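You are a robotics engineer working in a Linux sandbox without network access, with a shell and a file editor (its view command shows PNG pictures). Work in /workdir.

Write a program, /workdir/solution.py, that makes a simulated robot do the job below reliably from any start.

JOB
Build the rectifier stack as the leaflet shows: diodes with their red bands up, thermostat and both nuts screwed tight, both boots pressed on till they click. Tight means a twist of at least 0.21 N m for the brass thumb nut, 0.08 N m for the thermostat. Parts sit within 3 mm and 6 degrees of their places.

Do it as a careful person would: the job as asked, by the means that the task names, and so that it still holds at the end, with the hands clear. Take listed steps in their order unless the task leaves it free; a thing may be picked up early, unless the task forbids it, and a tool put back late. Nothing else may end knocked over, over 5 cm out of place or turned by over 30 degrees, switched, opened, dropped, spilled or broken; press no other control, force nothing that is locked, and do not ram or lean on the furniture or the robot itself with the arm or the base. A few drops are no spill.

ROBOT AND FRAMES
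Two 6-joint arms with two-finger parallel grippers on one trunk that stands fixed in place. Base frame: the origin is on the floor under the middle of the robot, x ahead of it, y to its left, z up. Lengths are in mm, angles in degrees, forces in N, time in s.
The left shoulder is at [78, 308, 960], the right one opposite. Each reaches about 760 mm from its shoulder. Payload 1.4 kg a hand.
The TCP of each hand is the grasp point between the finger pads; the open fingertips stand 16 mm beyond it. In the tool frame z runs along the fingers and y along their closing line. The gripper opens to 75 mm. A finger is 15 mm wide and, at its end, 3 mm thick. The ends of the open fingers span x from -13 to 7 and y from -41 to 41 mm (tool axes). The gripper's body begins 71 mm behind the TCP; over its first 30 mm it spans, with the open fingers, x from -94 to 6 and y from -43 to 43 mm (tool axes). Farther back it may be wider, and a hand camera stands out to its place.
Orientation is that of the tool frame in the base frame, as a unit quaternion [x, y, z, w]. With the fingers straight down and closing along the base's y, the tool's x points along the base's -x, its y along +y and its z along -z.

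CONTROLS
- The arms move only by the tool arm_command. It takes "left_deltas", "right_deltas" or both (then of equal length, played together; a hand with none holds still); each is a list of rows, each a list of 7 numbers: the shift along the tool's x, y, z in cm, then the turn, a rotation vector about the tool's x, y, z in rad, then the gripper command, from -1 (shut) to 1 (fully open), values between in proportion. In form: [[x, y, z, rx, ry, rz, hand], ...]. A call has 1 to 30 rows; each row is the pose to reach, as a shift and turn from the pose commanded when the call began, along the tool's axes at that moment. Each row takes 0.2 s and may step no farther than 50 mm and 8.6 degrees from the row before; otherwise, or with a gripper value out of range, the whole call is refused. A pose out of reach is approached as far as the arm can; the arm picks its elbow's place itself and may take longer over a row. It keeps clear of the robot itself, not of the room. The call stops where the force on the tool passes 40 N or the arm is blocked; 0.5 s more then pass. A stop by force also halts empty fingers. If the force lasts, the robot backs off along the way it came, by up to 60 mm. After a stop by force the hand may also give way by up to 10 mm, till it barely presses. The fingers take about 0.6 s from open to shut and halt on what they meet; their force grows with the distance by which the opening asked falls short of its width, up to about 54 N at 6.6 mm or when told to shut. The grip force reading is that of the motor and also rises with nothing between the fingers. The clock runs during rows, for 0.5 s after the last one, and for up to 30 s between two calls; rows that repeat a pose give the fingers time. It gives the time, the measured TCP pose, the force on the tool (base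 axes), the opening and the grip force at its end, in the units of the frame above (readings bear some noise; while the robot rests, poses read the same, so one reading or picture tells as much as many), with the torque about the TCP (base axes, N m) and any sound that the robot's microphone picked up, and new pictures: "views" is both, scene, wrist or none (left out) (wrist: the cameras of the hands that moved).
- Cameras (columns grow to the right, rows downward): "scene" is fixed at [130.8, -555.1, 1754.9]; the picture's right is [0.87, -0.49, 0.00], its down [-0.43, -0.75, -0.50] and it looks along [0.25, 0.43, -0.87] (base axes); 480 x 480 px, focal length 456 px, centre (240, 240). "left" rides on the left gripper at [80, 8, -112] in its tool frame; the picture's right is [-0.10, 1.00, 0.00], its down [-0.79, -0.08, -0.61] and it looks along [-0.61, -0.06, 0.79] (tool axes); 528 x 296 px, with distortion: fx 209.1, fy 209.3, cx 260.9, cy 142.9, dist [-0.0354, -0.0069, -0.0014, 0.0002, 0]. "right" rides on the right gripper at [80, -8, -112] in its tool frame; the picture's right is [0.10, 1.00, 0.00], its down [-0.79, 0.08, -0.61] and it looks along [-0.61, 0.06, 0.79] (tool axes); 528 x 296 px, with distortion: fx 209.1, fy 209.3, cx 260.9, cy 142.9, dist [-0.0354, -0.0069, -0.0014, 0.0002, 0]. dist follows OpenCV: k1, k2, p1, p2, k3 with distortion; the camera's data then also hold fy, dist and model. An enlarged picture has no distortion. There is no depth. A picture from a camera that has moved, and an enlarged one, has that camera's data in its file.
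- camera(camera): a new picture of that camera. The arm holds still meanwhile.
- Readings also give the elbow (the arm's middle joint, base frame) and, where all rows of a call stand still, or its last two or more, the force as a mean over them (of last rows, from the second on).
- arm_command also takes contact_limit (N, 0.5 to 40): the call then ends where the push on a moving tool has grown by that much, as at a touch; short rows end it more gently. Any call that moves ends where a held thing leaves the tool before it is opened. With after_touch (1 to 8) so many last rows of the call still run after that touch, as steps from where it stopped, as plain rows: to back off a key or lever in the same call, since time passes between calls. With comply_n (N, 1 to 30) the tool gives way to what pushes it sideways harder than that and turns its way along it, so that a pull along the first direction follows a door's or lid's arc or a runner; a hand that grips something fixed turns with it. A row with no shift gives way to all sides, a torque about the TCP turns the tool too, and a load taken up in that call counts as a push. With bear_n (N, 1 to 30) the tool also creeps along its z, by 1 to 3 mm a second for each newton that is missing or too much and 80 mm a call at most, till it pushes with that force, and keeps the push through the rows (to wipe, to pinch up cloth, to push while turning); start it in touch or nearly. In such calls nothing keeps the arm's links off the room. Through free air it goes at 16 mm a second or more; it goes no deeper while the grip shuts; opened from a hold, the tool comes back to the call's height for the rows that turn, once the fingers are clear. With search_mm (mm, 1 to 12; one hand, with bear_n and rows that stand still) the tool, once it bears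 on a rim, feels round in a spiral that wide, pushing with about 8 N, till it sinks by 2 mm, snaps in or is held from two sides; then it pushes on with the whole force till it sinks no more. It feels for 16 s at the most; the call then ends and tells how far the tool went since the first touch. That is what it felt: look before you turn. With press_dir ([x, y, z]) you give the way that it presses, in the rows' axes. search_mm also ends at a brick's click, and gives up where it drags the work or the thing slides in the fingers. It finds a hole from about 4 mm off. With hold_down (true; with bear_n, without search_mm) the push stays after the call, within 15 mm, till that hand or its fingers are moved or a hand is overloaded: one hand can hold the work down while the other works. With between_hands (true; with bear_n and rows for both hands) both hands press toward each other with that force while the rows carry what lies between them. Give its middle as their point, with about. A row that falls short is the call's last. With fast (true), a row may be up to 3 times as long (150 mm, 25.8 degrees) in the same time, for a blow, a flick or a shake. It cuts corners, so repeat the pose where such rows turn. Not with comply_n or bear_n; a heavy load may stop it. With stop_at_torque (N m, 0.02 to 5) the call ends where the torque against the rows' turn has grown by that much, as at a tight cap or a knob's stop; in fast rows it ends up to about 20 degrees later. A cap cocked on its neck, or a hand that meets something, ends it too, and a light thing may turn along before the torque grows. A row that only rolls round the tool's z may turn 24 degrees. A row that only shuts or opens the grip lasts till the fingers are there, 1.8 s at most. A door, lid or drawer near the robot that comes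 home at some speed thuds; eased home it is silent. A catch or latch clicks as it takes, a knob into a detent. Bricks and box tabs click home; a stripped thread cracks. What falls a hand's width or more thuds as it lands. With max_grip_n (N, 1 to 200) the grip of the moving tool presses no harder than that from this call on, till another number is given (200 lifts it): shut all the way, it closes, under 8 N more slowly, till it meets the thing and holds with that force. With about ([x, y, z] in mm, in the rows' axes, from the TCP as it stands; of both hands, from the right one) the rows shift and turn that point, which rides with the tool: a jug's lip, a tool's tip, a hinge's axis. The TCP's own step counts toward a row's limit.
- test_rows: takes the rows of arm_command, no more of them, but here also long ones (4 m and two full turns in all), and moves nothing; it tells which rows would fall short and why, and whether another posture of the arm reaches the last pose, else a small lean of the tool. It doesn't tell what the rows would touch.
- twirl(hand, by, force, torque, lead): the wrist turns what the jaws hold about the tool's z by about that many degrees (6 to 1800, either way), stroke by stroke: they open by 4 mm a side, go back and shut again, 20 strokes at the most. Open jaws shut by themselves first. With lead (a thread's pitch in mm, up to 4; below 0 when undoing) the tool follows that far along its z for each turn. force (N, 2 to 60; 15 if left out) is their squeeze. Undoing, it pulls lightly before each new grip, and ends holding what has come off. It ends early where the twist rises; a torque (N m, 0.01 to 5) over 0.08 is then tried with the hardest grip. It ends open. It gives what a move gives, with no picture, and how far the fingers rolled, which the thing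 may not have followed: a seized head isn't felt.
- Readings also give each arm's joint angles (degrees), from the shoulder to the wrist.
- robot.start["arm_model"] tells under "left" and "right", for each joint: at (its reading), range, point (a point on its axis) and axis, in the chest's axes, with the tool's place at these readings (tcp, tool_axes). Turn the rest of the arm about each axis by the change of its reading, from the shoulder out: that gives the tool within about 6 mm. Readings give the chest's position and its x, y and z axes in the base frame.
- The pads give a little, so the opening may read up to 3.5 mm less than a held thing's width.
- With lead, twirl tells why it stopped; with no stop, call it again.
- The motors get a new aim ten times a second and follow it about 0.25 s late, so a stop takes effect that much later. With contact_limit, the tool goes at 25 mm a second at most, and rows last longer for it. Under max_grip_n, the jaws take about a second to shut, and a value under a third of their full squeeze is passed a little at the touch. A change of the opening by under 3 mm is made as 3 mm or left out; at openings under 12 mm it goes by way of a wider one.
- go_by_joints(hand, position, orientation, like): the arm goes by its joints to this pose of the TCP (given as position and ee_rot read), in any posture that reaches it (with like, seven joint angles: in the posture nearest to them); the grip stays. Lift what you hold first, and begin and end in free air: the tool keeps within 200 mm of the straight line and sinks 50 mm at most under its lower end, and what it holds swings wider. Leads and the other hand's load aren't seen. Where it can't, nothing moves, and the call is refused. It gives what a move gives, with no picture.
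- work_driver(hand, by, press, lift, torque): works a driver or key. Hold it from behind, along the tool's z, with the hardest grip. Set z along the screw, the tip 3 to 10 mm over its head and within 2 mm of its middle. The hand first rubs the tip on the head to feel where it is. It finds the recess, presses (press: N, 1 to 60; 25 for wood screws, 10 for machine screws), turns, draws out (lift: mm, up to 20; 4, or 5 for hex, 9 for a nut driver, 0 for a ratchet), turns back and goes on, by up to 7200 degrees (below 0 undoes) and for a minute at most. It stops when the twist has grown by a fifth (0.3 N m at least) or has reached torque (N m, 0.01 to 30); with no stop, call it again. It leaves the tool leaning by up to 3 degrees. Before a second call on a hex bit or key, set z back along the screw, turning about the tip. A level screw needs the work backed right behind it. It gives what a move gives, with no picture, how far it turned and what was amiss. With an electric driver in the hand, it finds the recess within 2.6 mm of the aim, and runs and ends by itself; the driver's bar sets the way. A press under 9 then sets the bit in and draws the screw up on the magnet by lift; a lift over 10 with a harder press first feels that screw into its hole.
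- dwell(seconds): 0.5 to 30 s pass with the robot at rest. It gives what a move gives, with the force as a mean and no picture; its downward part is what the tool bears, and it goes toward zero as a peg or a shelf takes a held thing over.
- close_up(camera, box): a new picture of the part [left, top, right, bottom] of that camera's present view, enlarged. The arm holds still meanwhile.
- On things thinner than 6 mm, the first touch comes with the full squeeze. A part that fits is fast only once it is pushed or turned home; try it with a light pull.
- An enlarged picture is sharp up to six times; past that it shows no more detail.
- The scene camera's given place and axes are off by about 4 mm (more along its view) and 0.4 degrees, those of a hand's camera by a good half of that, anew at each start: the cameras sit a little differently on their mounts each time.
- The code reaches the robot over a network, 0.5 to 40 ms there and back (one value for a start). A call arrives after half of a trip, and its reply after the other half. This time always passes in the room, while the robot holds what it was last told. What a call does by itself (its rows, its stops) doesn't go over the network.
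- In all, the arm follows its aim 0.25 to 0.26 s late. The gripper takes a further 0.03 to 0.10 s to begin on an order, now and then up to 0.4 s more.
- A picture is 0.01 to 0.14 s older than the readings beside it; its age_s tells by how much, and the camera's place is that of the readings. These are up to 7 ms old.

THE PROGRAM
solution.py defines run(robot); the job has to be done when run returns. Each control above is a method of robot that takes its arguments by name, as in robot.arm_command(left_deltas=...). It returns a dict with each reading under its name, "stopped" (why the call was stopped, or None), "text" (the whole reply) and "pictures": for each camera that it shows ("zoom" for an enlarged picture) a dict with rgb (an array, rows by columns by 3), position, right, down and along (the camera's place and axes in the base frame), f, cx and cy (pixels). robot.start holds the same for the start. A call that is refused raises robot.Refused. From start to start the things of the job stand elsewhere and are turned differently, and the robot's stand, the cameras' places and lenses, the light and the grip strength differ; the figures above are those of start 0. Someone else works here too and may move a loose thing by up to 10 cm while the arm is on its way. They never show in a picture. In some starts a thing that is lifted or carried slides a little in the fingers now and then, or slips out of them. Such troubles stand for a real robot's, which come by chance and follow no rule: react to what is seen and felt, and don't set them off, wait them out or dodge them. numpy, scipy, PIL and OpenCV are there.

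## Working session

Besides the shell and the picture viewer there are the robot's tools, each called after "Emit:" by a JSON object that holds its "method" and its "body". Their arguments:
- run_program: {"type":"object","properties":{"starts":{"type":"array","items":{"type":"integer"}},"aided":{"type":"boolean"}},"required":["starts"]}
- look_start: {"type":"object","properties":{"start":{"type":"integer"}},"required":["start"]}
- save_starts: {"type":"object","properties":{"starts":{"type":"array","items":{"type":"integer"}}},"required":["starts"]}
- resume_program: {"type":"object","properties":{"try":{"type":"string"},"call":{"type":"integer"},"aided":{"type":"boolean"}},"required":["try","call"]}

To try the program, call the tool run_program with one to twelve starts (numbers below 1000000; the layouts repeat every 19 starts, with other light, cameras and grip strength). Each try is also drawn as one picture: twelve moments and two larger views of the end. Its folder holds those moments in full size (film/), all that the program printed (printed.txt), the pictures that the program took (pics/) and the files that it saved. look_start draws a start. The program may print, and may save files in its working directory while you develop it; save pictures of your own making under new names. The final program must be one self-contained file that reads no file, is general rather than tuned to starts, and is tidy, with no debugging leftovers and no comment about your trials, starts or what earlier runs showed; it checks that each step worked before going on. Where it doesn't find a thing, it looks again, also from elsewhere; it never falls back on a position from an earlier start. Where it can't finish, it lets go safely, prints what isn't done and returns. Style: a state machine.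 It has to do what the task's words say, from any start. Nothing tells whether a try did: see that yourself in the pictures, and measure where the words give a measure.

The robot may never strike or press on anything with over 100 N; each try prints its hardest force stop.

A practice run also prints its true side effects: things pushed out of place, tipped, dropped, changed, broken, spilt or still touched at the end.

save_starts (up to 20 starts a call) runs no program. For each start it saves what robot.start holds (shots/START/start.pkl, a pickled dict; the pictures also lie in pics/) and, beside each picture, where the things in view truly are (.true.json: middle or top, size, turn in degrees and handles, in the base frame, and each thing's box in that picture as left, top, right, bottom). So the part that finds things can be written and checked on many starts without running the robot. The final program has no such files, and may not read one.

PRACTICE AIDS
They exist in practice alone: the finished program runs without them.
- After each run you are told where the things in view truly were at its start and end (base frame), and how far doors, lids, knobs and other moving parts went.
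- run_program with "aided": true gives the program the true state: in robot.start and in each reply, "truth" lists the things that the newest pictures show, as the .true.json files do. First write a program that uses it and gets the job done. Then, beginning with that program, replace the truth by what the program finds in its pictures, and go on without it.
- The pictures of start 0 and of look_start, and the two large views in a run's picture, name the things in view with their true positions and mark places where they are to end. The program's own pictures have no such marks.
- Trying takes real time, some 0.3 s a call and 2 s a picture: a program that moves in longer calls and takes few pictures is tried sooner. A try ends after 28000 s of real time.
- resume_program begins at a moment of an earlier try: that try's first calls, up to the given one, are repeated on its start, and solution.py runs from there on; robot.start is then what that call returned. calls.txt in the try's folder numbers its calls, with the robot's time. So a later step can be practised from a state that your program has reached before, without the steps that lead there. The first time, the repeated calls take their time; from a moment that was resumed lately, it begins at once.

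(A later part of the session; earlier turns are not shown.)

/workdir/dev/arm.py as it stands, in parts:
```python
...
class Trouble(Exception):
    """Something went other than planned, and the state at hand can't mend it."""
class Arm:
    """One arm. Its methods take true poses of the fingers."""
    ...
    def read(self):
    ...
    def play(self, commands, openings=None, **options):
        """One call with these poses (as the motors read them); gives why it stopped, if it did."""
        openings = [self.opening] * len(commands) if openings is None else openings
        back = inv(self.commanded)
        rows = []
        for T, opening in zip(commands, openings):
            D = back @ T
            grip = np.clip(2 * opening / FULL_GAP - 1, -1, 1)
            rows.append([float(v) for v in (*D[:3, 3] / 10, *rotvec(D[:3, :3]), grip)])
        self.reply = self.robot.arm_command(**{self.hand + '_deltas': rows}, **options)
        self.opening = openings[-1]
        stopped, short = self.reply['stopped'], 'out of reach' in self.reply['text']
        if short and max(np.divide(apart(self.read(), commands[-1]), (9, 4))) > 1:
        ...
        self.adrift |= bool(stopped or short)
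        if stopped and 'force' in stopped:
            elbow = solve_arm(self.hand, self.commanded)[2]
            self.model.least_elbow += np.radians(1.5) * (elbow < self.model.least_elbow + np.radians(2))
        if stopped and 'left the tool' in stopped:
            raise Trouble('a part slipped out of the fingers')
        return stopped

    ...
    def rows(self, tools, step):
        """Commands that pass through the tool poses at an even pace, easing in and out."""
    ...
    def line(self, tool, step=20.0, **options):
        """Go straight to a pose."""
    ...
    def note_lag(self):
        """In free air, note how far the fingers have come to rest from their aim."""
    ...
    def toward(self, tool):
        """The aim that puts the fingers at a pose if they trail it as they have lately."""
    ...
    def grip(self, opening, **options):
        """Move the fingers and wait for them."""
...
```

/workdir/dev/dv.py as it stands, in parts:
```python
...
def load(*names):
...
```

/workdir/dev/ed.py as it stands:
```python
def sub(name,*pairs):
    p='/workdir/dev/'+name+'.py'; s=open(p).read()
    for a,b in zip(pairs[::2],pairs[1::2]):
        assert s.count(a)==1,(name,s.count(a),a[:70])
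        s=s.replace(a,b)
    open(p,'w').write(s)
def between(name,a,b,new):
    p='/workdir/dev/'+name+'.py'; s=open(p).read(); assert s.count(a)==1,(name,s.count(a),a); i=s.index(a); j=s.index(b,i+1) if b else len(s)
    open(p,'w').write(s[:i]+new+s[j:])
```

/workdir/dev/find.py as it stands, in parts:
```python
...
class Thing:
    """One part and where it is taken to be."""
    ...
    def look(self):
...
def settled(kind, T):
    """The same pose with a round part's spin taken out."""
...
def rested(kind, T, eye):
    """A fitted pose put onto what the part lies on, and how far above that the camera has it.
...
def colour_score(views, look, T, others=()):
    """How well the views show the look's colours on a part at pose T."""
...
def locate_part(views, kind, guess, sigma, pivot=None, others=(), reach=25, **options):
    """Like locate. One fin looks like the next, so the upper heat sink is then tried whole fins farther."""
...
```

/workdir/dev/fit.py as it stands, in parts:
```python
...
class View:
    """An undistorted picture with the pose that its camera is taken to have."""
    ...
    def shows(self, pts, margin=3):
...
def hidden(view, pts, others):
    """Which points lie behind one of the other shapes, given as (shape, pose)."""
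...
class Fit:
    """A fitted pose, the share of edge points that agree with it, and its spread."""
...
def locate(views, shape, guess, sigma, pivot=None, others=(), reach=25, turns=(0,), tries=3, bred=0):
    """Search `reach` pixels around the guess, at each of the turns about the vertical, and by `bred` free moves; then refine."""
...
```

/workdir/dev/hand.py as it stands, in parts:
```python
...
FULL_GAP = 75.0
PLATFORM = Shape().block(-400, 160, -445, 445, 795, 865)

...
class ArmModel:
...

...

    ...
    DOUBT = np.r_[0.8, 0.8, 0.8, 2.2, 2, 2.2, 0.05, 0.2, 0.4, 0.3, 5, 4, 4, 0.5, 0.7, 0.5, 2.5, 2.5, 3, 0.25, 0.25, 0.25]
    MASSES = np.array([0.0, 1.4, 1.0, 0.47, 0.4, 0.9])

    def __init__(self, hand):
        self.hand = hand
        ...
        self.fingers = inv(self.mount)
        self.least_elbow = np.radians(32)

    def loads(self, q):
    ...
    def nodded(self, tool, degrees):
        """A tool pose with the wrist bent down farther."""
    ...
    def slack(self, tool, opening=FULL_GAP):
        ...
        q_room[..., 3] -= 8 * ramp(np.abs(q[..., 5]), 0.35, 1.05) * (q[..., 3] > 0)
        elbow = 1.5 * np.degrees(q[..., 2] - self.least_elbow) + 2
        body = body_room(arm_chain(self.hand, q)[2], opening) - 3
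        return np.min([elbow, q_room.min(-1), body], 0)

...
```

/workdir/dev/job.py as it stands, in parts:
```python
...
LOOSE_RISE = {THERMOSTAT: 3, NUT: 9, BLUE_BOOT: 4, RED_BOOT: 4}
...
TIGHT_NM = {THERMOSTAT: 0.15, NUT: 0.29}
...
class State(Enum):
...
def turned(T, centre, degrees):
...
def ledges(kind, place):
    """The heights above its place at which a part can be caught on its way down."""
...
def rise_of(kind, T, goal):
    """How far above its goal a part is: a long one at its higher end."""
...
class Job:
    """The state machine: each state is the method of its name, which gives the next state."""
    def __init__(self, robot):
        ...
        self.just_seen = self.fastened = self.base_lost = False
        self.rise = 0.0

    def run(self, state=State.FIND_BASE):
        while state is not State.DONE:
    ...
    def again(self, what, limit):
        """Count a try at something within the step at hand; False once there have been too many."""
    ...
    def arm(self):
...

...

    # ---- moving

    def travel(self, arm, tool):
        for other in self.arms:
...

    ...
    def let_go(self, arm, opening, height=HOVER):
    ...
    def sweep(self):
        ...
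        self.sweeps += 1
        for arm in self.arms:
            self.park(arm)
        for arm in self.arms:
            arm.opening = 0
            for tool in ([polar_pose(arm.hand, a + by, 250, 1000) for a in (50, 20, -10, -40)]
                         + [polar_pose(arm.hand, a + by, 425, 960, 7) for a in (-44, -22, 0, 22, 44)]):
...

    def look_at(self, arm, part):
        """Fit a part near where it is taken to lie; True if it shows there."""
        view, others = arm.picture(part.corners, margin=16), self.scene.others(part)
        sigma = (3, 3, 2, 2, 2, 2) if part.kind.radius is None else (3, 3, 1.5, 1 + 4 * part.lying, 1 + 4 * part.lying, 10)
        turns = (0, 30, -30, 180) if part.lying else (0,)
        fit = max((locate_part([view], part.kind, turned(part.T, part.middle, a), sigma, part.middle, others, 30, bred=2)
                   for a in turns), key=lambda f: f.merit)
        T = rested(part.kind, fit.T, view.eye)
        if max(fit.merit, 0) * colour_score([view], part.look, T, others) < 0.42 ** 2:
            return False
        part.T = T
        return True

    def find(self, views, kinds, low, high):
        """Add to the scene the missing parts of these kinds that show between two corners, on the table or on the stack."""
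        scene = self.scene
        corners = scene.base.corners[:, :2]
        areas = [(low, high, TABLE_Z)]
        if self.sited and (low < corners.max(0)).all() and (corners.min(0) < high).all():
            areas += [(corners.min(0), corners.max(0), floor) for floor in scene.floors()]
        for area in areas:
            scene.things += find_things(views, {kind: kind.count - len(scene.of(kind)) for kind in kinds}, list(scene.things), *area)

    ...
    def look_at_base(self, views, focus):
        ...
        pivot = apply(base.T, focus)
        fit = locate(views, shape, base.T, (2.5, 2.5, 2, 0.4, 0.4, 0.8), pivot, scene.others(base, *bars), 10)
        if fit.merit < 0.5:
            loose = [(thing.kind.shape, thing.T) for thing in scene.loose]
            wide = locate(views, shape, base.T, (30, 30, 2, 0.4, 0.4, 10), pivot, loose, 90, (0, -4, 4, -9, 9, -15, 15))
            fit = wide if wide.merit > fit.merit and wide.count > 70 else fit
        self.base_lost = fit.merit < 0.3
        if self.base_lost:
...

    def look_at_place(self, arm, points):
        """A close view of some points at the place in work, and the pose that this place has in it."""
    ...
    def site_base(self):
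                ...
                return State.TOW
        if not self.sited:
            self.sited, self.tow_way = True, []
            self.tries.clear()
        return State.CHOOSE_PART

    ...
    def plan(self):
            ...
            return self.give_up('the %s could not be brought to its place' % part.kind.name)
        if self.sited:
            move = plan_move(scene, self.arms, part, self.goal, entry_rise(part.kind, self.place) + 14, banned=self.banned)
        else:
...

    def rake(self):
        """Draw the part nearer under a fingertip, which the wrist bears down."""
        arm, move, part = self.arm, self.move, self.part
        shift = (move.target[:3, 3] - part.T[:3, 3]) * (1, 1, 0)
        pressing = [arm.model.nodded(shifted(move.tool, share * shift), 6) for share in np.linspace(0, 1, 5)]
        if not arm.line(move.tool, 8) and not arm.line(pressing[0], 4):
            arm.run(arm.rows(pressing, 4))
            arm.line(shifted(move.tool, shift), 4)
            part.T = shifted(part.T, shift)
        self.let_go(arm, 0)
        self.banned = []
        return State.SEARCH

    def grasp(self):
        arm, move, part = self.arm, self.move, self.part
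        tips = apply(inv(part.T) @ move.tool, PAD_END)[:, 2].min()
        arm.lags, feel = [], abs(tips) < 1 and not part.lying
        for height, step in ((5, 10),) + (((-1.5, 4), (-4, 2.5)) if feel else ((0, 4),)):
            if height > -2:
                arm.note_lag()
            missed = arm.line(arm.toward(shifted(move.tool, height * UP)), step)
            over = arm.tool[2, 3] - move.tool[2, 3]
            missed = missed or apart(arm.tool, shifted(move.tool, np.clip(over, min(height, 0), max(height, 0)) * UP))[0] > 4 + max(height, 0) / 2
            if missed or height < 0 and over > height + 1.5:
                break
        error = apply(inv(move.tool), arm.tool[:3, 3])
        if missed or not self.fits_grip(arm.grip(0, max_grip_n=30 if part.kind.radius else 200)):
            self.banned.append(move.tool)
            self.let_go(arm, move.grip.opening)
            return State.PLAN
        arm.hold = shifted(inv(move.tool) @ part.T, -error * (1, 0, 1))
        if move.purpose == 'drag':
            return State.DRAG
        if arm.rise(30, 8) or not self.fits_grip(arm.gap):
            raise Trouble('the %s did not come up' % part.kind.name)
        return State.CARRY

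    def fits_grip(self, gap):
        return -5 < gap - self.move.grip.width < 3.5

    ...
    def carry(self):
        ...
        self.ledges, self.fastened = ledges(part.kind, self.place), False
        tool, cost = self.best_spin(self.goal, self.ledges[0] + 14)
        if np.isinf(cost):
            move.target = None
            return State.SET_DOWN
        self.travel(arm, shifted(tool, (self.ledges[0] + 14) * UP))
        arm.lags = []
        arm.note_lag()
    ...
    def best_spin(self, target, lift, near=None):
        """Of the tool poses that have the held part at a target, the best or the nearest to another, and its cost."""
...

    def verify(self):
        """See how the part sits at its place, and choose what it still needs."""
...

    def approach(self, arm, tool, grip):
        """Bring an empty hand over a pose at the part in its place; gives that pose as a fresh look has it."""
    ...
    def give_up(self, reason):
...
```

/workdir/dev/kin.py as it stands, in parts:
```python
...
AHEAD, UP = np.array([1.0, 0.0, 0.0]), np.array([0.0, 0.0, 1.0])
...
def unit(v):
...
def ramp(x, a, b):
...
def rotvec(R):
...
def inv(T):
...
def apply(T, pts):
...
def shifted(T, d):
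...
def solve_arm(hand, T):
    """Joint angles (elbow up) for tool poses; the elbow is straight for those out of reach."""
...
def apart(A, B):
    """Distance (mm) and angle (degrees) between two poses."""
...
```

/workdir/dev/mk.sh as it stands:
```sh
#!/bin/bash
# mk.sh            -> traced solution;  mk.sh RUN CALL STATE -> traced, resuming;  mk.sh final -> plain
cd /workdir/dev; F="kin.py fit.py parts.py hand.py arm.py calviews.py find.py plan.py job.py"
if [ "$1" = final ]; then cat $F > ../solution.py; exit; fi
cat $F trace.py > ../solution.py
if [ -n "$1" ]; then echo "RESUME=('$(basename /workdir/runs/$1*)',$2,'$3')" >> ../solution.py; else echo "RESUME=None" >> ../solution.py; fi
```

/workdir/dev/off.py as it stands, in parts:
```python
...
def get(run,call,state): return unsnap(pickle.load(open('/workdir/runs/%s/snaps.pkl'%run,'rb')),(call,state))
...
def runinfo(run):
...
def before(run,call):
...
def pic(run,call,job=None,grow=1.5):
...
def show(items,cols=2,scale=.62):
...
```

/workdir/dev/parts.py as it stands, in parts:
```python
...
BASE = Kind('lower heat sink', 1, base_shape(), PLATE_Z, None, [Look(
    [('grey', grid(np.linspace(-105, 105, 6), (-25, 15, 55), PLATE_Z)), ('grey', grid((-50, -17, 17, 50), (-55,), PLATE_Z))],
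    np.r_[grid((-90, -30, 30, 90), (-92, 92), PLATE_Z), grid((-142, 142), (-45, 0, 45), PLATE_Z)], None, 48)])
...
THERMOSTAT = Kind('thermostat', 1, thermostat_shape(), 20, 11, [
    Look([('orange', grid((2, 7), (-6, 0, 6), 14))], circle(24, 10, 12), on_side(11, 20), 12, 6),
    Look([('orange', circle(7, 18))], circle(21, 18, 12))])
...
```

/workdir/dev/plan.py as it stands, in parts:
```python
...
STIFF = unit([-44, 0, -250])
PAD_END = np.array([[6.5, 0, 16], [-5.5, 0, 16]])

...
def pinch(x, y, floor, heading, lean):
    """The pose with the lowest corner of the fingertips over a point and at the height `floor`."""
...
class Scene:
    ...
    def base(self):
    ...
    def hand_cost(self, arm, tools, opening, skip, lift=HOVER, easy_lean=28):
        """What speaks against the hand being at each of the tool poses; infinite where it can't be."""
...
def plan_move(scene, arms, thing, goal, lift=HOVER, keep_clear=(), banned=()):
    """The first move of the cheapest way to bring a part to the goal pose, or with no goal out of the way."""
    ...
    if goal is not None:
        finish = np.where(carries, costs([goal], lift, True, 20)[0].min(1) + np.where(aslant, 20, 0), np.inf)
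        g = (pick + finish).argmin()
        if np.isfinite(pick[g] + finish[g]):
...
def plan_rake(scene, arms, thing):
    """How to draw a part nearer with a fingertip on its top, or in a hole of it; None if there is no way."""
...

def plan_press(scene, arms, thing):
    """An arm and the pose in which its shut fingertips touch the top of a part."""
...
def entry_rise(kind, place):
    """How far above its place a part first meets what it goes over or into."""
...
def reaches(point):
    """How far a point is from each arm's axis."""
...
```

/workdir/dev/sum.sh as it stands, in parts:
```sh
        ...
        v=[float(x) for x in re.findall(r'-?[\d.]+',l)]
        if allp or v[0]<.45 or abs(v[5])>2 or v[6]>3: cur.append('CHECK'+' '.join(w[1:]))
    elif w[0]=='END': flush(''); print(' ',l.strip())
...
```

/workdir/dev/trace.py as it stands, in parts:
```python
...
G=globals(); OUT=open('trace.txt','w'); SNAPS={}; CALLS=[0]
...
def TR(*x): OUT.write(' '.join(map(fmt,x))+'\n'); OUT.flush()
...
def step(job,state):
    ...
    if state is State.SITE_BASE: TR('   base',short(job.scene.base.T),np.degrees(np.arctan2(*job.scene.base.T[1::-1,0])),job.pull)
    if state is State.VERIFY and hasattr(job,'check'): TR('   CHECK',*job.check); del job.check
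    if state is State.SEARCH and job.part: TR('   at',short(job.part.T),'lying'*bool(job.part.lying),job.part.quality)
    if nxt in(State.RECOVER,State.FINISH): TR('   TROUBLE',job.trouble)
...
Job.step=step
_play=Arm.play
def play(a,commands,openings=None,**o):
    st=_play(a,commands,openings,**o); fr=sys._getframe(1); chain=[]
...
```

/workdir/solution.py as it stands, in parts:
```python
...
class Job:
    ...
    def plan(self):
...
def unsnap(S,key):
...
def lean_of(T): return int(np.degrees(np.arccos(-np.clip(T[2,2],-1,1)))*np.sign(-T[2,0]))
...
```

```bash
cd /workdir/dev; python3 - <<'E'
exec(open('ed.py').read())
sub('hand','''        self.least_elbow = np.radians(32)
''','','''    MASSES = np.array([0.0, 1.4, 1.0, 0.47, 0.4, 0.9])
''','''    MASSES = np.array([0.0, 1.4, 1.0, 0.47, 0.4, 0.9])
    least_elbow = np.radians(32)
''')
between('job','    def look_at(self, arm, part):','    def find(self','''    def look_at(self, arm, part):
        """Fit a part near where it is taken to lie; True if it shows there."""
        view, others = arm.picture(part.corners, margin=16), self.scene.others(part)
        tilt, spin = (2, 2) if part.kind.radius is None else (1 + 4 * part.lying, 10)
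        best, fit = 0.0, None
        for shift, reach, turns in ((3, 30, (0,)), (9, 70, (0, -5, 5) if part.kind.radius is None else (0,))):
            sigma = (shift, shift, 1.5 if part.kind.radius else 2, tilt, tilt, max(spin, shift / 2))
            for a in (0, 30, -30, 180) if part.lying else (0,):
                wider = locate_part([view], part.kind, turned(part.T, part.middle, a), sigma, part.middle, others, reach, turns=turns, bred=2)
                fit = wider if wider.merit > best or fit is None else fit
                best = max(best, wider.merit)
            if best > 0.6:
                break
            best += 0.08
        T, seems = rested(part.kind, fit.T, view.eye)
        if fit.merit < 0.75 and max(fit.merit, 0) * colour_score([view], part.look, T, others) < 0.42 ** 2:
            return False
        part.T, self.seems = T, seems
        return True

''')
sub('job','''        fit = locate(views, shape, base.T, (2.5, 2.5, 2, 0.4, 0.4, 0.8), pivot, scene.others(base, *bars), 10)
        if fit.merit < 0.5:
''','''        fit = locate(views, shape, base.T, (2.5, 2.5, 2, 0.4, 0.4, 0.8), pivot, scene.others(base, *bars), 10)
        if fit.merit < 0.7:
            wider = locate(views, shape, base.T, (6, 6, 2, 0.4, 0.4, 2), pivot, scene.others(base, *bars), 24, (0, -2, 2), bred=3)
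            fit = wider if wider.merit > fit.merit + 0.04 else fit
        if fit.merit < 0.5:
''','''        self.rise = 0.0

''','''        self.rise = self.seems = 0.0

''')
E
cat > /tmp/t1.py <<'E'
exec(open('/workdir/dev/off.py').read())
import time
class FA:
    def __init__(s,v): s.v=v
    def picture(s,*a,**k): return s.v
run='037_start110'; items=[]
for call in(402,408,459,466,473,480):
    j=before(run,call); v=pic(run,call,j); p=j.part; T0=p.T.copy(); t=time.time()
    ok=j.look_at(FA(v),p); print(call,ok,(p.T[:3,3]).round(1),T0[:3,3].round(),getattr(j,'seems',None),round(time.time()-t,1))
    items.append((v,p.kind.shape,shifted(p.T,getattr(j,'seems',0)*UP)))
show(items,3,.42)
E
python3 /tmp/t1.py; grep look_at /tmp/trace.txt | cut -c1-120
```

```text
402 False [776.2 188.3 726.4] [776. 188. 726.] None 0.8
408 False [772.2 196.2 730.4] [772. 196. 730.] None 1.3
459 True [783.4 195.5 734.2] [765. 195. 732.] 0.0 1.4
466 True [776.8 193.2 730.3] [768. 184. 733.] -2.64761394923687 1.4
473 True [776.4 193.4 730.4] [759. 192. 733.] -3.177565225646049 1.5
480 True [778.1 189.2 732. ] [768. 194. 731.] 0.0 0.8
   ~ 0 look_at 0.70/0.75 n726 d [3.5 7.3 1.1] r [0.86 -0.20 0.46]
   ~ 0 look_at 0.72/0.76 n687 d [18.2 0.62 2.4] r [-0.08 -1.8 -0.36]
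```

```bash
cd /workdir/dev; python3 - <<'E'
exec(open('ed.py').read())
between('job','    def look_at(self, arm, part):','    def find(self','''    def look_at(self, arm, part):
        """Fit a part near where it is taken to lie; True if it shows there."""
        view, others, kind = arm.picture(part.corners, margin=16), self.scene.others(part), part.kind
        fit = Fit(part.T, -1)
        for shift, reach in ((3, 30), (9, 70)):
            sigma = (shift, shift, 1.5, 1 + 4 * part.lying, 1 + 4 * part.lying, 10) if kind.radius else (shift, shift, 2, 2, 2, 0.6 * shift)
            wider = max((locate_part([view], kind, turned(part.T, part.middle, a), sigma, part.middle, others, reach, bred=2)
                         for a in ((0, 30, -30, 180) if part.lying else (0,))), key=lambda f: f.merit)
            fit = wider if wider.merit > fit.merit + 0.06 else fit
            if fit.merit > 0.65:
                break
        if fit.merit < 0.65 and max(fit.merit, 0) * colour_score([view], part.look, settled(kind, fit.T), others) < 0.42 ** 2:
            return False
        part.T, self.seems = rested(kind, fit.T, view.eye)
        return True

''')
E
sed -i 's/print(call,ok,/print(call,ok,round(colour_score([v],p.look,shifted(p.T,getattr(j,"seems",0)*UP),j.scene.others(p)),2),/' /tmp/t1.py; python3 /tmp/t1.py; grep look_at /tmp/trace.txt | cut -c1-120
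```

```text
402 True 0.3 [779.8 195.9 730.4] [776. 188. 726.] -2.817558177915771 0.7
408 False 0.18 [772.2 196.2 730.4] [772. 196. 730.] None 1.2
459 True 0.33 [783.5 195.5 734.2] [765. 195. 732.] 0.0 1.0
466 True 0.33 [776.7 193.2 730.3] [768. 184. 733.] -2.636318532426003 1.0
473 True 0.44 [776.4 193.4 730.4] [759. 192. 733.] -3.177385187545383 1.0
480 True 0.32 [784.  192.3 731.8] [768. 194. 731.] 0.0 0.5
   ~ 0 look_at 0.70/0.75 n726 d [3.5 7.3 1.1] r [0.86 -0.20 0.46]
   ~ 0 look_at 0.72/0.76 n687 d [18.3 0.66 2.4] r [0.02 -2.0 -0.41]
```

View /tmp/a.png

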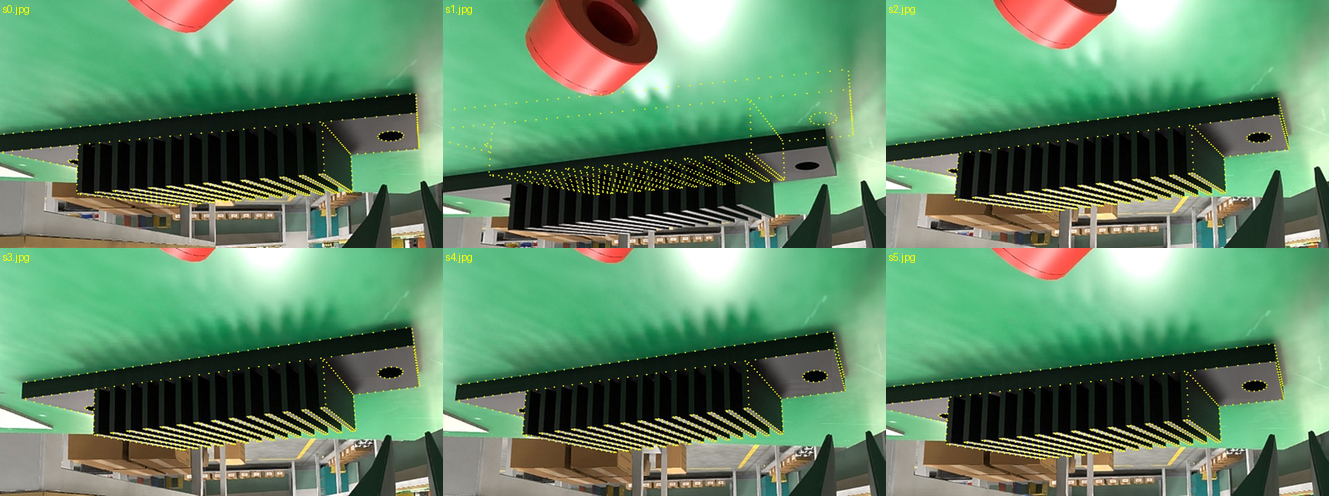

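```bash
cd /workdir/dev; python3 - <<'E'
import cv2,numpy as np
a=[cv2.imread('/tmp/s%d.jpg'%k)[170:480,400:1056] for k in(2,3,5,0)]
cv2.imwrite('/tmp/a.png',np.vstack([np.hstack(a[:2]),np.hstack(a[2:])]))
E
```

```text
(no output)
```

View /tmp/a.png

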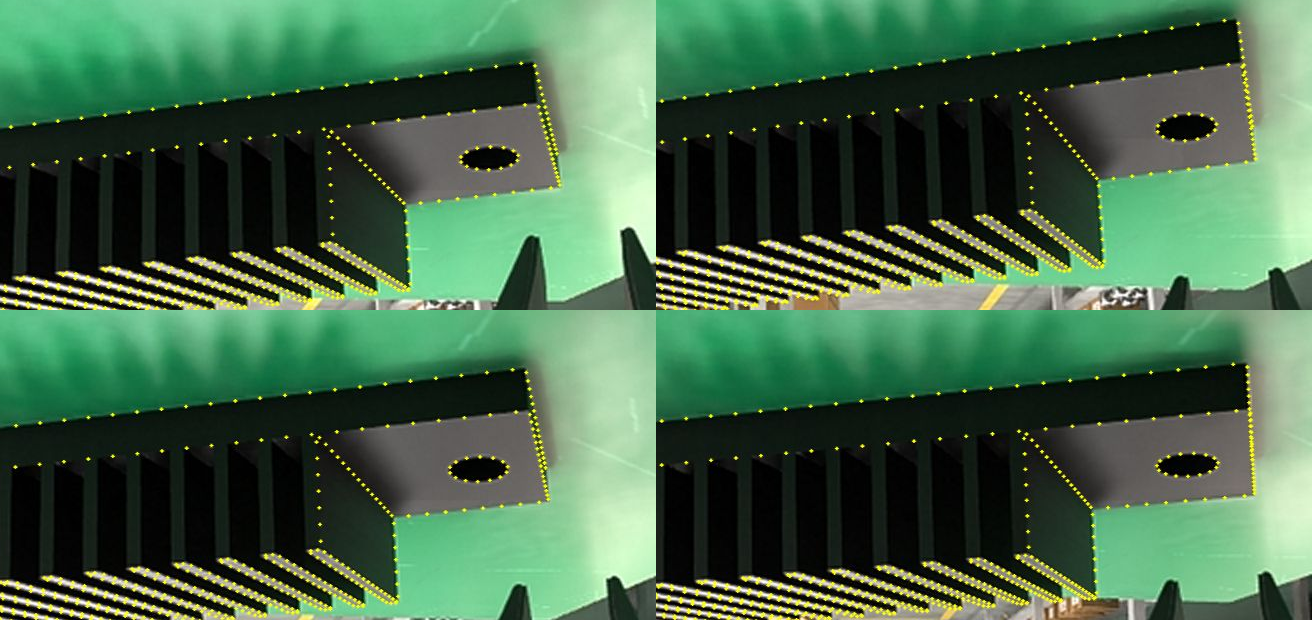

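```bash
cd /workdir/dev; python3 - <<'E'
exec(open('/workdir/dev/off.py').read())
for run,calls in(('037_start110',(402,408,459,466,473,480)),('037_start111',range(412,432)),('037_start113',range(577,586))):
    P,L,S=runinfo(run)
    for call in calls:
        if call not in P: continue
        j=before(run,call); v=pic(run,call,j); shot=json.load(open(P[call][0][:-4]+'.json'))
        a=v.arm; D=v.read[:3,3]-a.read()[:3,3]
        print(run[-3:],call,'moved since reply',D.round(1),np.degrees(rotvec(v.read[:3,:3]@a.read()[:3,:3].T)).round(2),'age',shot.get('age_s'),'q',np.degrees(solve_arm(a.hand,v.read)).round()[1:5])
E
```

```text
110 402 moved since reply [-0.5 -0.7 -0. ] [-0.08 -0.05 -0.09] age 0.024 q [ 76.  35.  23. 119.]
110 408 moved since reply [-0.9 -0.7 -0.5] [-0.04  0.05 -0.05] age 0.052 q [ 76.  31.  28. 118.]
110 459 moved since reply [-0.1 -0.9  0.5] [-0.04 -0.14 -0.1 ] age 0.049 q [ 75.  34.  29. 118.]
110 466 moved since reply [-0.6 -0.8 -0.1] [-0.02 -0.06  0.03] age 0.023 q [ 73.  37.  25. 119.]
110 473 moved since reply [-0.7 -0.4 -0.2] [-0.11 -0.04  0.01] age 0.054 q [ 72.  38.  27. 117.]
110 480 moved since reply [-0.6 -0.7  0. ] [-0.07  0.05 -0.05] age 0.055 q [ 76.  33.  29. 119.]
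111 412 moved since reply [-0.2  0.4  0.3] [-0.06 -0.03 -0.04] age 0.039 q [32. 91. 48. 89.]
111 416 moved since reply [-0.8 -0.  -0. ] [-0.13 -0.05  0.01] age 0.039 q [76. 35. 25. 93.]
111 423 moved since reply [-1.1 -0.1 -0.2] [-0.09 -0.05  0.1 ] age 0.041 q [48. 89. -1. 94.]
111 425 moved since reply [-0.4  0.1 -0.3] [-0.02 -0.03  0.03] age 0.045 q [47. 50. 75. 87.]
111 427 moved since reply [-0.6 -0.2 -0.1] [-0.07 -0.09 -0.01] age 0.037 q [48. 48. 76. 88.]
111 429 moved since reply [-0.6 -0.1 -0.4] [-0.04  0.03  0.05] age 0.035 q [72. 32. 54. 63.]
113 577 moved since reply [-0.1  0.2  0.2] [-0.02  0.05 -0.07] age 0.033 q [ 30. 114.  -7.  37.]
113 581 moved since reply [ 0.1 -0.8 -0.3] [-0.07 -0.1  -0.18] age 0.042 q [ 78.  30.  32. 122.]
```

```bash
cd /workdir/runs/037_start110; ls film; grep -n -E "^ *(40[0-9]|48[0-9]|55[0-9])\b" calls.txt | head -8 | cut -c1-160; python3 -c "
import cv2; a=cv2.imread('film.png'); print(a.shape)"
```

```text
00_0s.png
01_40s.png
02_83s.png
03_119s.png
04_199s.png
05_286s.png
06_465s.png
07_642s.png
08_862s.png
09_1014s.png
10_1211s.png
11_1410s.png
400:400 810.2 s go_by_joints
401:401 817.2 s arm_command
402:402 817.2 s close_up
403:403 819.6 s arm_command
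404:404 820.7 s arm_command
405:405 821.8 s arm_command
406:406 823.7 s arm_command
407:407 831.8 s arm_command
(1000, 1280, 3)
```

View /workdir/runs/037_start110/film.png

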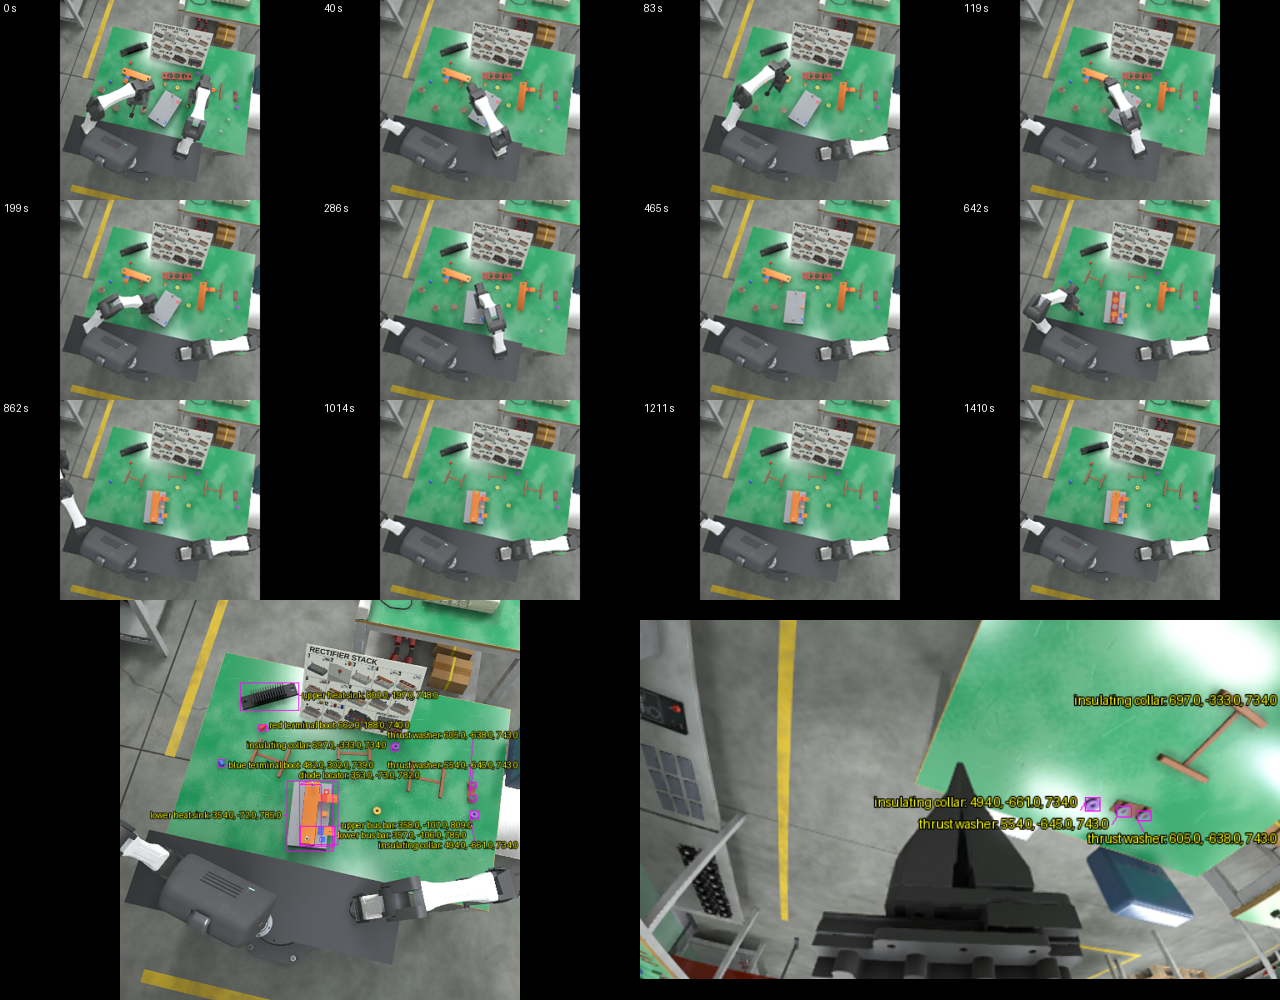

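```bash
cd /workdir/dev; python3 - <<'E'
exec(open('/workdir/dev/off.py').read())
import re
for d in sorted(glob.glob('/workdir/runs/03[367]_*')):
    L=pickle.load(open(d+'/log.pkl','rb')); out=[]; part=''
    for l in open(d+'/trace.txt'):
        w=l.split()
        if w and w[0].isdigit(): part=' '.join(w[2:])
        if w[:1]==['~'] and w[2]=='look_at' and float(w[3].split('/')[0])>.5:
            n=int(w[1]); h=[k['camera'] for i,nm,k,r in L if i==n][0]; q=[r[h+'_joint angles'] for i,nm,k,r in L if i<n and h+'_joint angles' in r][-1]
            v=re.findall(r'\[(.*?)\]',l)
            if q[3]<41: out.append('%d %s %s q3=%.0f d[%s] r[%s]'%(n,h[0],part[-5:],q[3],v[0],v[1]))
    print(d[-12:]); [print('   ',o) for o in dict((o.split()[0],o) for o in out).values()]
E
```

```text
/033_start77
    193 r leeve q3=36 d[0.27 -0.34 -0.50] r[-0.04 0.36 0.10]
    218 l r bar q3=33 d[0.87 2.2 -1.4] r[-0.10 0.22 0.19]
    307 l cator q3=33 d[0.64 1.0 1.4] r[0.25 0.96 0.20]
    469 l  sink q3=34 d[-0.46 1.7 2.4] r[-0.05 1.2 0.21]
    548 r ollar q3=29 d[4.0 0.74 -1.1] r[0.18 -0.11 -0.04]
/033_start79
    189 l leeve q3=38 d[0.70 0.86 0.52] r[-0.13 -1.1 0.51]
    325 l cator q3=28 d[8.5 -0.76 -1.4] r[0.15 0.70 -0.29]
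    346 l cator q3=37 d[4.5 1.7 -3.9] r[-2.0 -7.2 -0.82]
    511 r r bar q3=37 d[-1.1 -1.8 0.65] r[-0.79 0.66 -0.21]
    612 l  sink q3=38 d[0.45 1.2 0.01] r[-0.13 0.17 -0.06]
    625 l  sink q3=31 d[0.88 0.39 -1.1] r[0.74 0.72 0.92]
    1183 r asher q3=38 d[0.73 0.02 -0.41] r[0.43 -0.23 -1.2]
/033_start83
    194 r leeve q3=38 d[-0.40 0.30 0.55] r[-0.61 0.87 0.13]
    241 l r bar q3=38 d[1.9 0.16 0.57] r[-0.46 0.65 0.03]
/033_start84
    402 l r bar q3=41 d[0.09 -1.6 1.1] r[0.31 -0.09 0.11]
    527 l  sink q3=33 d[5.0 0.81 -1.6] r[0.49 -0.31 0.30]
036_start102
    190 r leeve q3=36 d[1.0 -0.04 -0.38] r[0.61 -0.45 0.14]
    238 l r bar q3=38 d[4.3 0.39 -2.4] r[-0.30 0.06 0.07]
036_start103
    387 l  sink q3=32 d[2.1 1.7 -0.98] r[-0.07 0.11 -0.22]
    448 r ollar q3=38 d[1.3 -0.68 -2.2] r[0.07 -0.62 -0.18]
    471 r asher q3=39 d[1.6 -2.4 -1.5] r[0.29 -0.40 -1.3]
    493 r asher q3=40 d[1.7 0.15 -2.0] r[-0.57 0.27 1.9]
    500 r asher q3=36 d[2.6 7.6 -2.2] r[0.17 0.22 -0.53]
    665 r asher q3=36 d[1.9 0.20 -1.0] r[0.90 0.34 -0.64]
/036_start96
    226 l r bar q3=36 d[-0.36 0.95 0.25] r[-0.44 -0.36 0.19]
    263 l cator q3=30 d[1.5 -0.59 -1.9] r[-0.14 -0.21 -0.27]
    388 l  sink q3=35 d[2.5 2.4 -0.93] r[0.27 0.29 0.63]
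    448 r ollar q3=33 d[1.1 -1.3 -2.0] r[-0.18 0.51 0.15]
/036_start98
    195 l leeve q3=34 d[2.4 -0.34 1.7] r[-0.77 -0.95 -0.75]
    280 l r bar q3=33 d[1.1 -0.35 0.94] r[-0.03 0.04 0.21]
    282 l r bar q3=40 d[-1.3 2.0 -0.37] r[0.03 0.10 0.13]
    302 l r bar q3=40 d[1.5 -3.2 0.78] r[0.41 -0.36 -0.12]
    385 r r bar q3=41 d[1.8 0.11 0.45] r[0.15 0.17 0.40]
    419 l cator q3=23 d[16.2 -2.3 -0.76] r[0.51 -0.28 0.09]
    426 l cator q3=28 d[-4.4 0.75 0.04] r[-0.03 -0.10 -0.19]
    696 r r bar q3=40 d[-0.76 -0.89 -0.10] r[-0.53 0.20 -0.17]
    723 l  sink q3=36 d[4.0 1.0 0.63] r[0.00 0.19 0.19]
    736 l  sink q3=32 d[3.7 3.0 1.6] r[-0.52 -0.13 -0.33]
037_start105
037_start110
    221 l r bar q3=38 d[6.8 -1.6 -3.2] r[0.02 0.57 -0.04]
    402 l  sink q3=34 d[3.5 7.3 1.1] r[0.86 -0.20 0.46]
    480 l  sink q3=32 d[4.5 3.9 0.60] r[-1.3 0.59 -3.2]
    609 l  sink q3=37 d[10.3 0.12 -3.7] r[-0.43 0.05 -0.49]
    616 l  sink q3=34 d[10.5 -0.95 -3.5] r[-0.01 0.07 -0.02]
    623 l  sink q3=37 d[6.7 0.24 -2.2] r[0.14 -0.18 0.77]
    636 l  sink q3=38 d[6.8 -0.93 -3.7] r[-0.38 0.83 -0.33]
    643 l  sink q3=36 d[10.9 0.53 -2.8] r[-0.03 -0.03 0.13]
    650 l  sink q3=34 d[9.0 0.99 -1.9] r[0.20 0.08 0.66]
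037_start111
    233 r cator q3=35 d[-0.85 -1.4 -0.15] r[-0.05 0.46 -0.08]
    416 l  sink q3=33 d[0.72 0.12 0.31] r[-0.13 0.27 0.07]
    429 l  sink q3=31 d[1.00 -3.0 0.38] r[0.10 -0.10 0.23]
    540 r asher q3=38 d[3.3 2.3 -2.0] r[-0.36 -0.43 0.06]
    591 r asher q3=36 d[0.94 -2.3 -1.9] r[-0.62 0.15 0.10]
037_start113
    539 r r bar q3=33 d[0.90 -1.00 -4.4] r[-0.78 0.58 -0.78]
    581 l  sink q3=29 d[0.89 2.6 -0.56] r[-0.03 0.35 0.08]
```

```bash
cd /workdir/dev; python3 - <<'E'
exec(open('ed.py').read())
sub('arm','''        if stopped and 'force' in stopped:
            elbow = solve_arm(self.hand, self.commanded)[2]
            self.model.least_elbow += np.radians(1.5) * (elbow < self.model.least_elbow + np.radians(2))
''','')
sub('hand','''    least_elbow = np.radians(32)
''','''    least_elbow = EASY_ELBOW
''','''PLATFORM = ''','''EASY_ELBOW, STRETCHED_ELBOW = np.radians([35, 24])
PLATFORM = ''','''        elbow = 1.5 * np.degrees(q[..., 2] - self.least_elbow) + 2
''','''        elbow = 2 * np.degrees(q[..., 2] - self.least_elbow) + 3
''')
between('job','        if self.sited:\n            move = plan_move','        if not self.sited:\n            self.tries[\'site\'] = 99\n            return State.SITE_BASE\n        if not self.again(\'no way\'','''        for elbow in (EASY_ELBOW, STRETCHED_ELBOW):
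            for arm in self.arms:
                arm.model.least_elbow = elbow
            if self.sited:
                move = plan_move(scene, self.arms, part, self.goal, self.approach_rise(), banned=self.banned)
            else:
                move = plan_move(scene, self.arms, part, None, keep_clear=[Thing(BASE, T) for T in self.tow_way], banned=self.banned)
            if move is None or len(self.banned) > 1 and min(reaches(part.middle)) > 600:
                move = plan_rake(scene, self.arms, part) or move
            if move:
                self.move = move
                return State.INSPECT
''')
sub('job','''    # ---- moving

''','''    def approach_rise(self):
        """The height above its place to which the part is carried: more for a long one, which may sag."""
        return entry_rise(self.part.kind, self.place) + (14 if self.part.kind.radius else 24)

    # ---- moving

''','''        tool, cost = self.best_spin(self.goal, self.ledges[0] + 14)
''','''        tool, cost = self.best_spin(self.goal, self.approach_rise())
''','''        self.travel(arm, shifted(tool, (self.ledges[0] + 14) * UP))
''','''        self.travel(arm, shifted(tool, self.approach_rise() * UP))
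''','''        for arm in self.arms:
            if arm.hold is not None:
                part.T = arm.tool @ arm.hold
''','''        for arm in self.arms:
            arm.model.least_elbow = EASY_ELBOW
            if arm.hold is not None:
                part.T = arm.tool @ arm.hold
''')
# height as seen
between('job','    def rake(self):','    def fits_grip','''    def rake(self):
        """Draw the part nearer under a fingertip, which the wrist bears down."""
        arm, part, tool = self.arm, self.part, shifted(self.move.tool, self.seems * UP)
        shift = (self.move.target[:3, 3] - part.T[:3, 3]) * (1, 1, 0)
        pressing = [arm.model.nodded(shifted(tool, share * shift), 6) for share in np.linspace(0, 1, 5)]
        if not arm.line(tool, 8) and not arm.line(pressing[0], 4):
            arm.run(arm.rows(pressing, 4))
            arm.line(shifted(tool, shift), 4)
            part.T = shifted(part.T, shift)
        self.let_go(arm, 0)
        self.banned = []
        return State.SEARCH

    def grasp(self):
        """Come down round the part, feeling for what it lies on where the fingertips go that low, and grip it."""
        arm, move, part, tool = self.arm, self.move, self.part, shifted(self.move.tool, self.seems * UP)
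        tips = apply(inv(part.T) @ move.tool, PAD_END)[:, 2].min()
        arm.lags, feel = [], abs(tips) < 1 and not part.lying
        for height, step in ((5, 10),) + (((-1.5, 4), (-4, 2.5)) if feel else ((0, 4),)):
            if height > -2:
                arm.note_lag()
            missed = arm.line(arm.toward(shifted(tool, height * UP)), step)
            over = arm.tool[2, 3] - tool[2, 3]
            missed = missed or apart(arm.tool, shifted(tool, np.clip(over, min(height, 0), max(height, 0)) * UP))[0] > 4 + max(height, 0) / 2
            if missed or height < 0 and over > height + 1.5:
                break
        error = apply(inv(tool), arm.tool[:3, 3])
        if missed or not self.fits_grip(arm.grip(0, max_grip_n=30 if part.kind.radius else 200)):
            self.banned.append(move.tool)
            self.let_go(arm, move.grip.opening)
            return State.PLAN
        arm.hold = shifted(inv(move.tool) @ part.T, -error * (1, 0, 1))
        if move.purpose == 'drag':
            return State.DRAG
        if arm.rise(30, 8) or not self.fits_grip(arm.gap):
            raise Trouble('the %s did not come up' % part.kind.name)
        return State.CARRY

''')
between('job','    def verify(self):','    def approach(self','''    def look_at_seat(self, arm):
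        """Fit the part at its place; gives the fit, how far above the place it is, and whether it is in it."""
        part, loose = self.part, self.rise
        view, goal = self.look_at_place(arm, np.r_[part.corners, part.corners + 10 * UP])
        others = self.scene.others(part)
        fit = locate([view], part.kind.shape, shifted(goal, loose * UP), (0.6, 0.6, 2, 1, 1, 0.4), None, others, 10, bred=2)
        if fit.merit < 0.6:
            rises = (0, 6) + tuple(ledges(part.kind, self.place))
            wide = max((locate([view], part.kind.shape, shifted(goal, rise * UP), (1.5, 1.5, 5, 5, 5, 1), None, others, 30, bred=2)
                        for rise in rises), key=lambda f: f.merit)
            fit = wide if wide.merit > fit.merit + 0.1 else fit
        rise = rise_of(part.kind, fit.T, goal)
        return fit, rise, rise < loose + 3 and np.linalg.norm((fit.T - goal)[:2, 3]) < 3.5

    def verify(self):
        """See how the part sits at its place, and choose what it still needs."""
        arm, part = self.arm, self.part
        if not self.again('verify', 12):
            return self.give_up('the %s does not sit right' % part.kind.name)
        part.T, part.place, part.built = self.goal, self.place, False
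        fit, rise, seated = self.look_at_seat(arm)
        if fit.merit < 0.45 or not seated:
            arm.opening = FULL_GAP
            self.travel(arm, plan_look(self.scene, arm, part))
            fit, rise, seated = max(self.look_at_seat(arm), (fit, rise, seated), key=lambda look: look[0].merit * min(look[0].count, 60))
        if fit.merit < 0.3:
            return State.SEARCH
        if not seated:
            part.T, self.banned = settled(part.kind, fit.T), []
            return State.PLAN
        part.built, self.rise = True, rise
        if part.kind in LOOSE_RISE and not self.fastened:
            return State.SCREW if part.kind in TIGHT_NM else State.PRESS
        self.steps.pop(0)
        self.tries.clear()
        self.part = None
        return State.CHOOSE_PART

''')
sub('plan','''def plan_press(''','''def plan_look(scene, arm, thing):
    """A tool pose over a part in its place from which the camera sees much of it."""
    height = thing.kind.height + (25 if thing.kind.radius else 70)
    tools = np.array([thing.T @ pinch(0, 0, height, heading, lean) for heading in range(0, 360, 15) for lean in (-20, -5, 10)])
    costs = scene.hand_cost(arm, tools, FULL_GAP, [thing], 20)
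    for k in np.flatnonzero(np.isfinite(costs)):
        view = View(arm.lens, tools[k] @ arm.model.mount)
        costs[k] += 15 * (hidden(view, thing.corners, scene.others(thing)) | ~view.shows(thing.corners)).mean()
    return tools[costs.argmin()] if np.isfinite(costs).any() else arm.aim


def plan_press(''','''        finish = np.where(carries, costs([goal], lift, True, 20)[0].min(1) + np.where(aslant, 20, 0), np.inf)
''','''        level = ramp(np.array([G[2, :3] @ SIGHT for _, _, G in owner]), -0.42, -0.1) * (9 if kind is THERMOSTAT else 2)
        finish = np.where(carries, costs([goal], lift, True, 20)[0].min(1) + np.where(aslant, 20, 0) + level, np.inf)
''','''PAD_END = ''','''SIGHT = unit([-80, 0, 128])
PAD_END = ''')
s=open('trace.py').read()
s=s.replace("    if state is State.VERIFY and hasattr(job,'check'): TR('   CHECK',*job.check); del job.check\n","")
s=s.replace("_play=Arm.play\n","""_seat=Job.look_at_seat
def look_at_seat(job,arm):
    r=_seat(job,arm); f=r[0]; goal=job.goal
    TR('   CHECK',f.merit,f.count,(inv(goal)@f.T)[:3,3],r[1]-job.rise,np.degrees(np.arccos(min(f.T[2,2],1))),'' if r[2] else 'NOT'); return r
Job.look_at_seat=look_at_seat
_play=Arm.play
""")
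open('trace.py','w').write(s)
E
sed -i 's/if allp or v\[0\]<.45 or abs(v\[5\])>2 or v\[6\]>3:/if allp or v[0]<.45 or abs(v[5])>2.5 or "NOT" in l:/' sum.sh; cat t_plan.py
```

```text
from data import *
import time
load('kin','fit','parts','hand','arm','find','plan')
S=pickle.load(open('states.pkl','rb')); K={k.name:k for k in LOOSE_KINDS+(BASE,)}
def world(s):
    sc=Scene(); sc.things=[Thing(K[n],T) for n,T in S[s]['things']]; sc.open_mat=S[s]['mat']; sc.add_washer_rest(); arms=[]
    for h in SIDE:
        a=Dummy(); a.hand=h; a.side=SIDE[h]; a.model=ArmModel(h); a.model.x=S[s]['x'][h]; a.model.fingers=S[s]['fingers'][h]@pose(None,(-.9,0,2.3)); arms.append(a)
    return sc,arms
def lean(T): return np.degrees(np.arccos(-np.clip(T[2,2],-1,1)))*np.sign(-T[2,0])
def dry(sc,arms):
    out=[]
    for k in range(10):
        pull,way,block=plan_tow(sc,arms)
        if pull is None: break
        for t in block:
            m=plan_move(sc,arms,t,None,keep_clear=[Thing(BASE,T) for T in way])
            out.append('clear '+t.kind.name[:4]+('' if m else 'FAIL'))
            if m: t.T=settled(t.kind,m.target)
        sc.base.T=towed(sc.base.T,*pull)[-1]; out.append('tow%+d%s'%(pull[0],pull[1][:2].astype(int).tolist()))
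    out.append('at %s %d c%.0f'%(sc.base.T[:2,3].astype(int).tolist(),np.degrees(np.arctan2(*sc.base.T[1::-1,0])),site_cost(sc.base.T,far_approaches(sc,arms))))
    for kind,place in STEPS:
        c=[t for t in sc.of(kind) if not t.built]
        if not c: out.append(kind.name+':missing'); continue
        goal=sc.base.T@place; t=min(c,key=lambda t:np.linalg.norm(t.T[:2,3]-goal[:2,3])); o=''
        for k in range(6):
            m=plan_move(sc,arms,t,goal,entry_rise(kind,place)+14)
            if m is None: o+='FAIL(r%d)'%min(np.linalg.norm(t.middle[:2]-arm_base(h)[:2]) for h in SIDE); break
            o+='%s%s%d%s '%(m.purpose[0],m.arm.hand[0].upper(),lean(m.tool),'' if m.grip.width in(54,50,2*kind.shape.drums[0][2] if kind.radius else 0) else 'w%d'%m.grip.width); t.T=settled(kind,m.target)
            if m.purpose=='build': break
        if o.count(' ')>1 or 'FAIL' in o or m.cost>6: out.append('%s:%s'%(''.join(w[:3] for w in kind.name.split()),o.strip()))
        t.T=goal; t.built=True
    return out
if __name__=='__main__':
  for s in map(int,sys.argv[1:]):
    sc,arms=world(s); t0=time.process_time(); print(s,' | '.join(dry(sc,arms)),'%.0fs'%(time.process_time()-t0),flush=True)
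```

```bash
cd /workdir/dev; cat > /tmp/t2.py <<'E'
exec(open('/workdir/dev/off.py').read())
import time
for run,call in(('037_start105',120),('037_start113',180)):
    S=runinfo(run)[2]; k=[k for k in S if k[0]!='mat' and k[1]=='PLAN' and k[0]<=call][-1]
    j=unsnap(S,k); t=time.time()
    for _ in range(3):
        j.plan(); m=j.move; print(run,k,j.part.kind.name,m.purpose,m.arm.hand,lean_of(m.tool),round(m.cost,1),'target z',m.target[2,2].round(1),round(time.time()-t))
        if m.purpose=='build': print(' finish lean',lean_of(m.target@inv(j.part.T)@m.tool)); break
        j.part.T=settled(j.part.kind,m.target)
S=runinfo('037_start111')[2]; k=[k for k in S if k[0]!='mat' and k[1]=='VERIFY'][-1]; j=unsnap(S,k); j.part.T=j.goal
T=plan_look(j.scene,j.arm,j.part); print(k,j.part.kind.name,T[:3,3]-j.goal[:3,3],lean_of(T))
E
python3 /tmp/t2.py; ./mk.sh; python3 -c "import ast;ast.parse(open('/workdir/solution.py').read())"
```

```text
037_start105 (120, 'PLAN') thermostat relay right 11 13.0 target z 0.0 9
037_start105 (120, 'PLAN') thermostat build left 50 8.8 target z 1.0 19
 finish lean -40
037_start113 (180, 'PLAN') thermostat relay right 10 13.2 target z 0.0 10
037_start113 (180, 'PLAN') thermostat build left 50 9.2 target z 1.0 17
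 finish lean -40
(608, 'VERIFY') washer [-0.45 -0.25 44.89] 10
```

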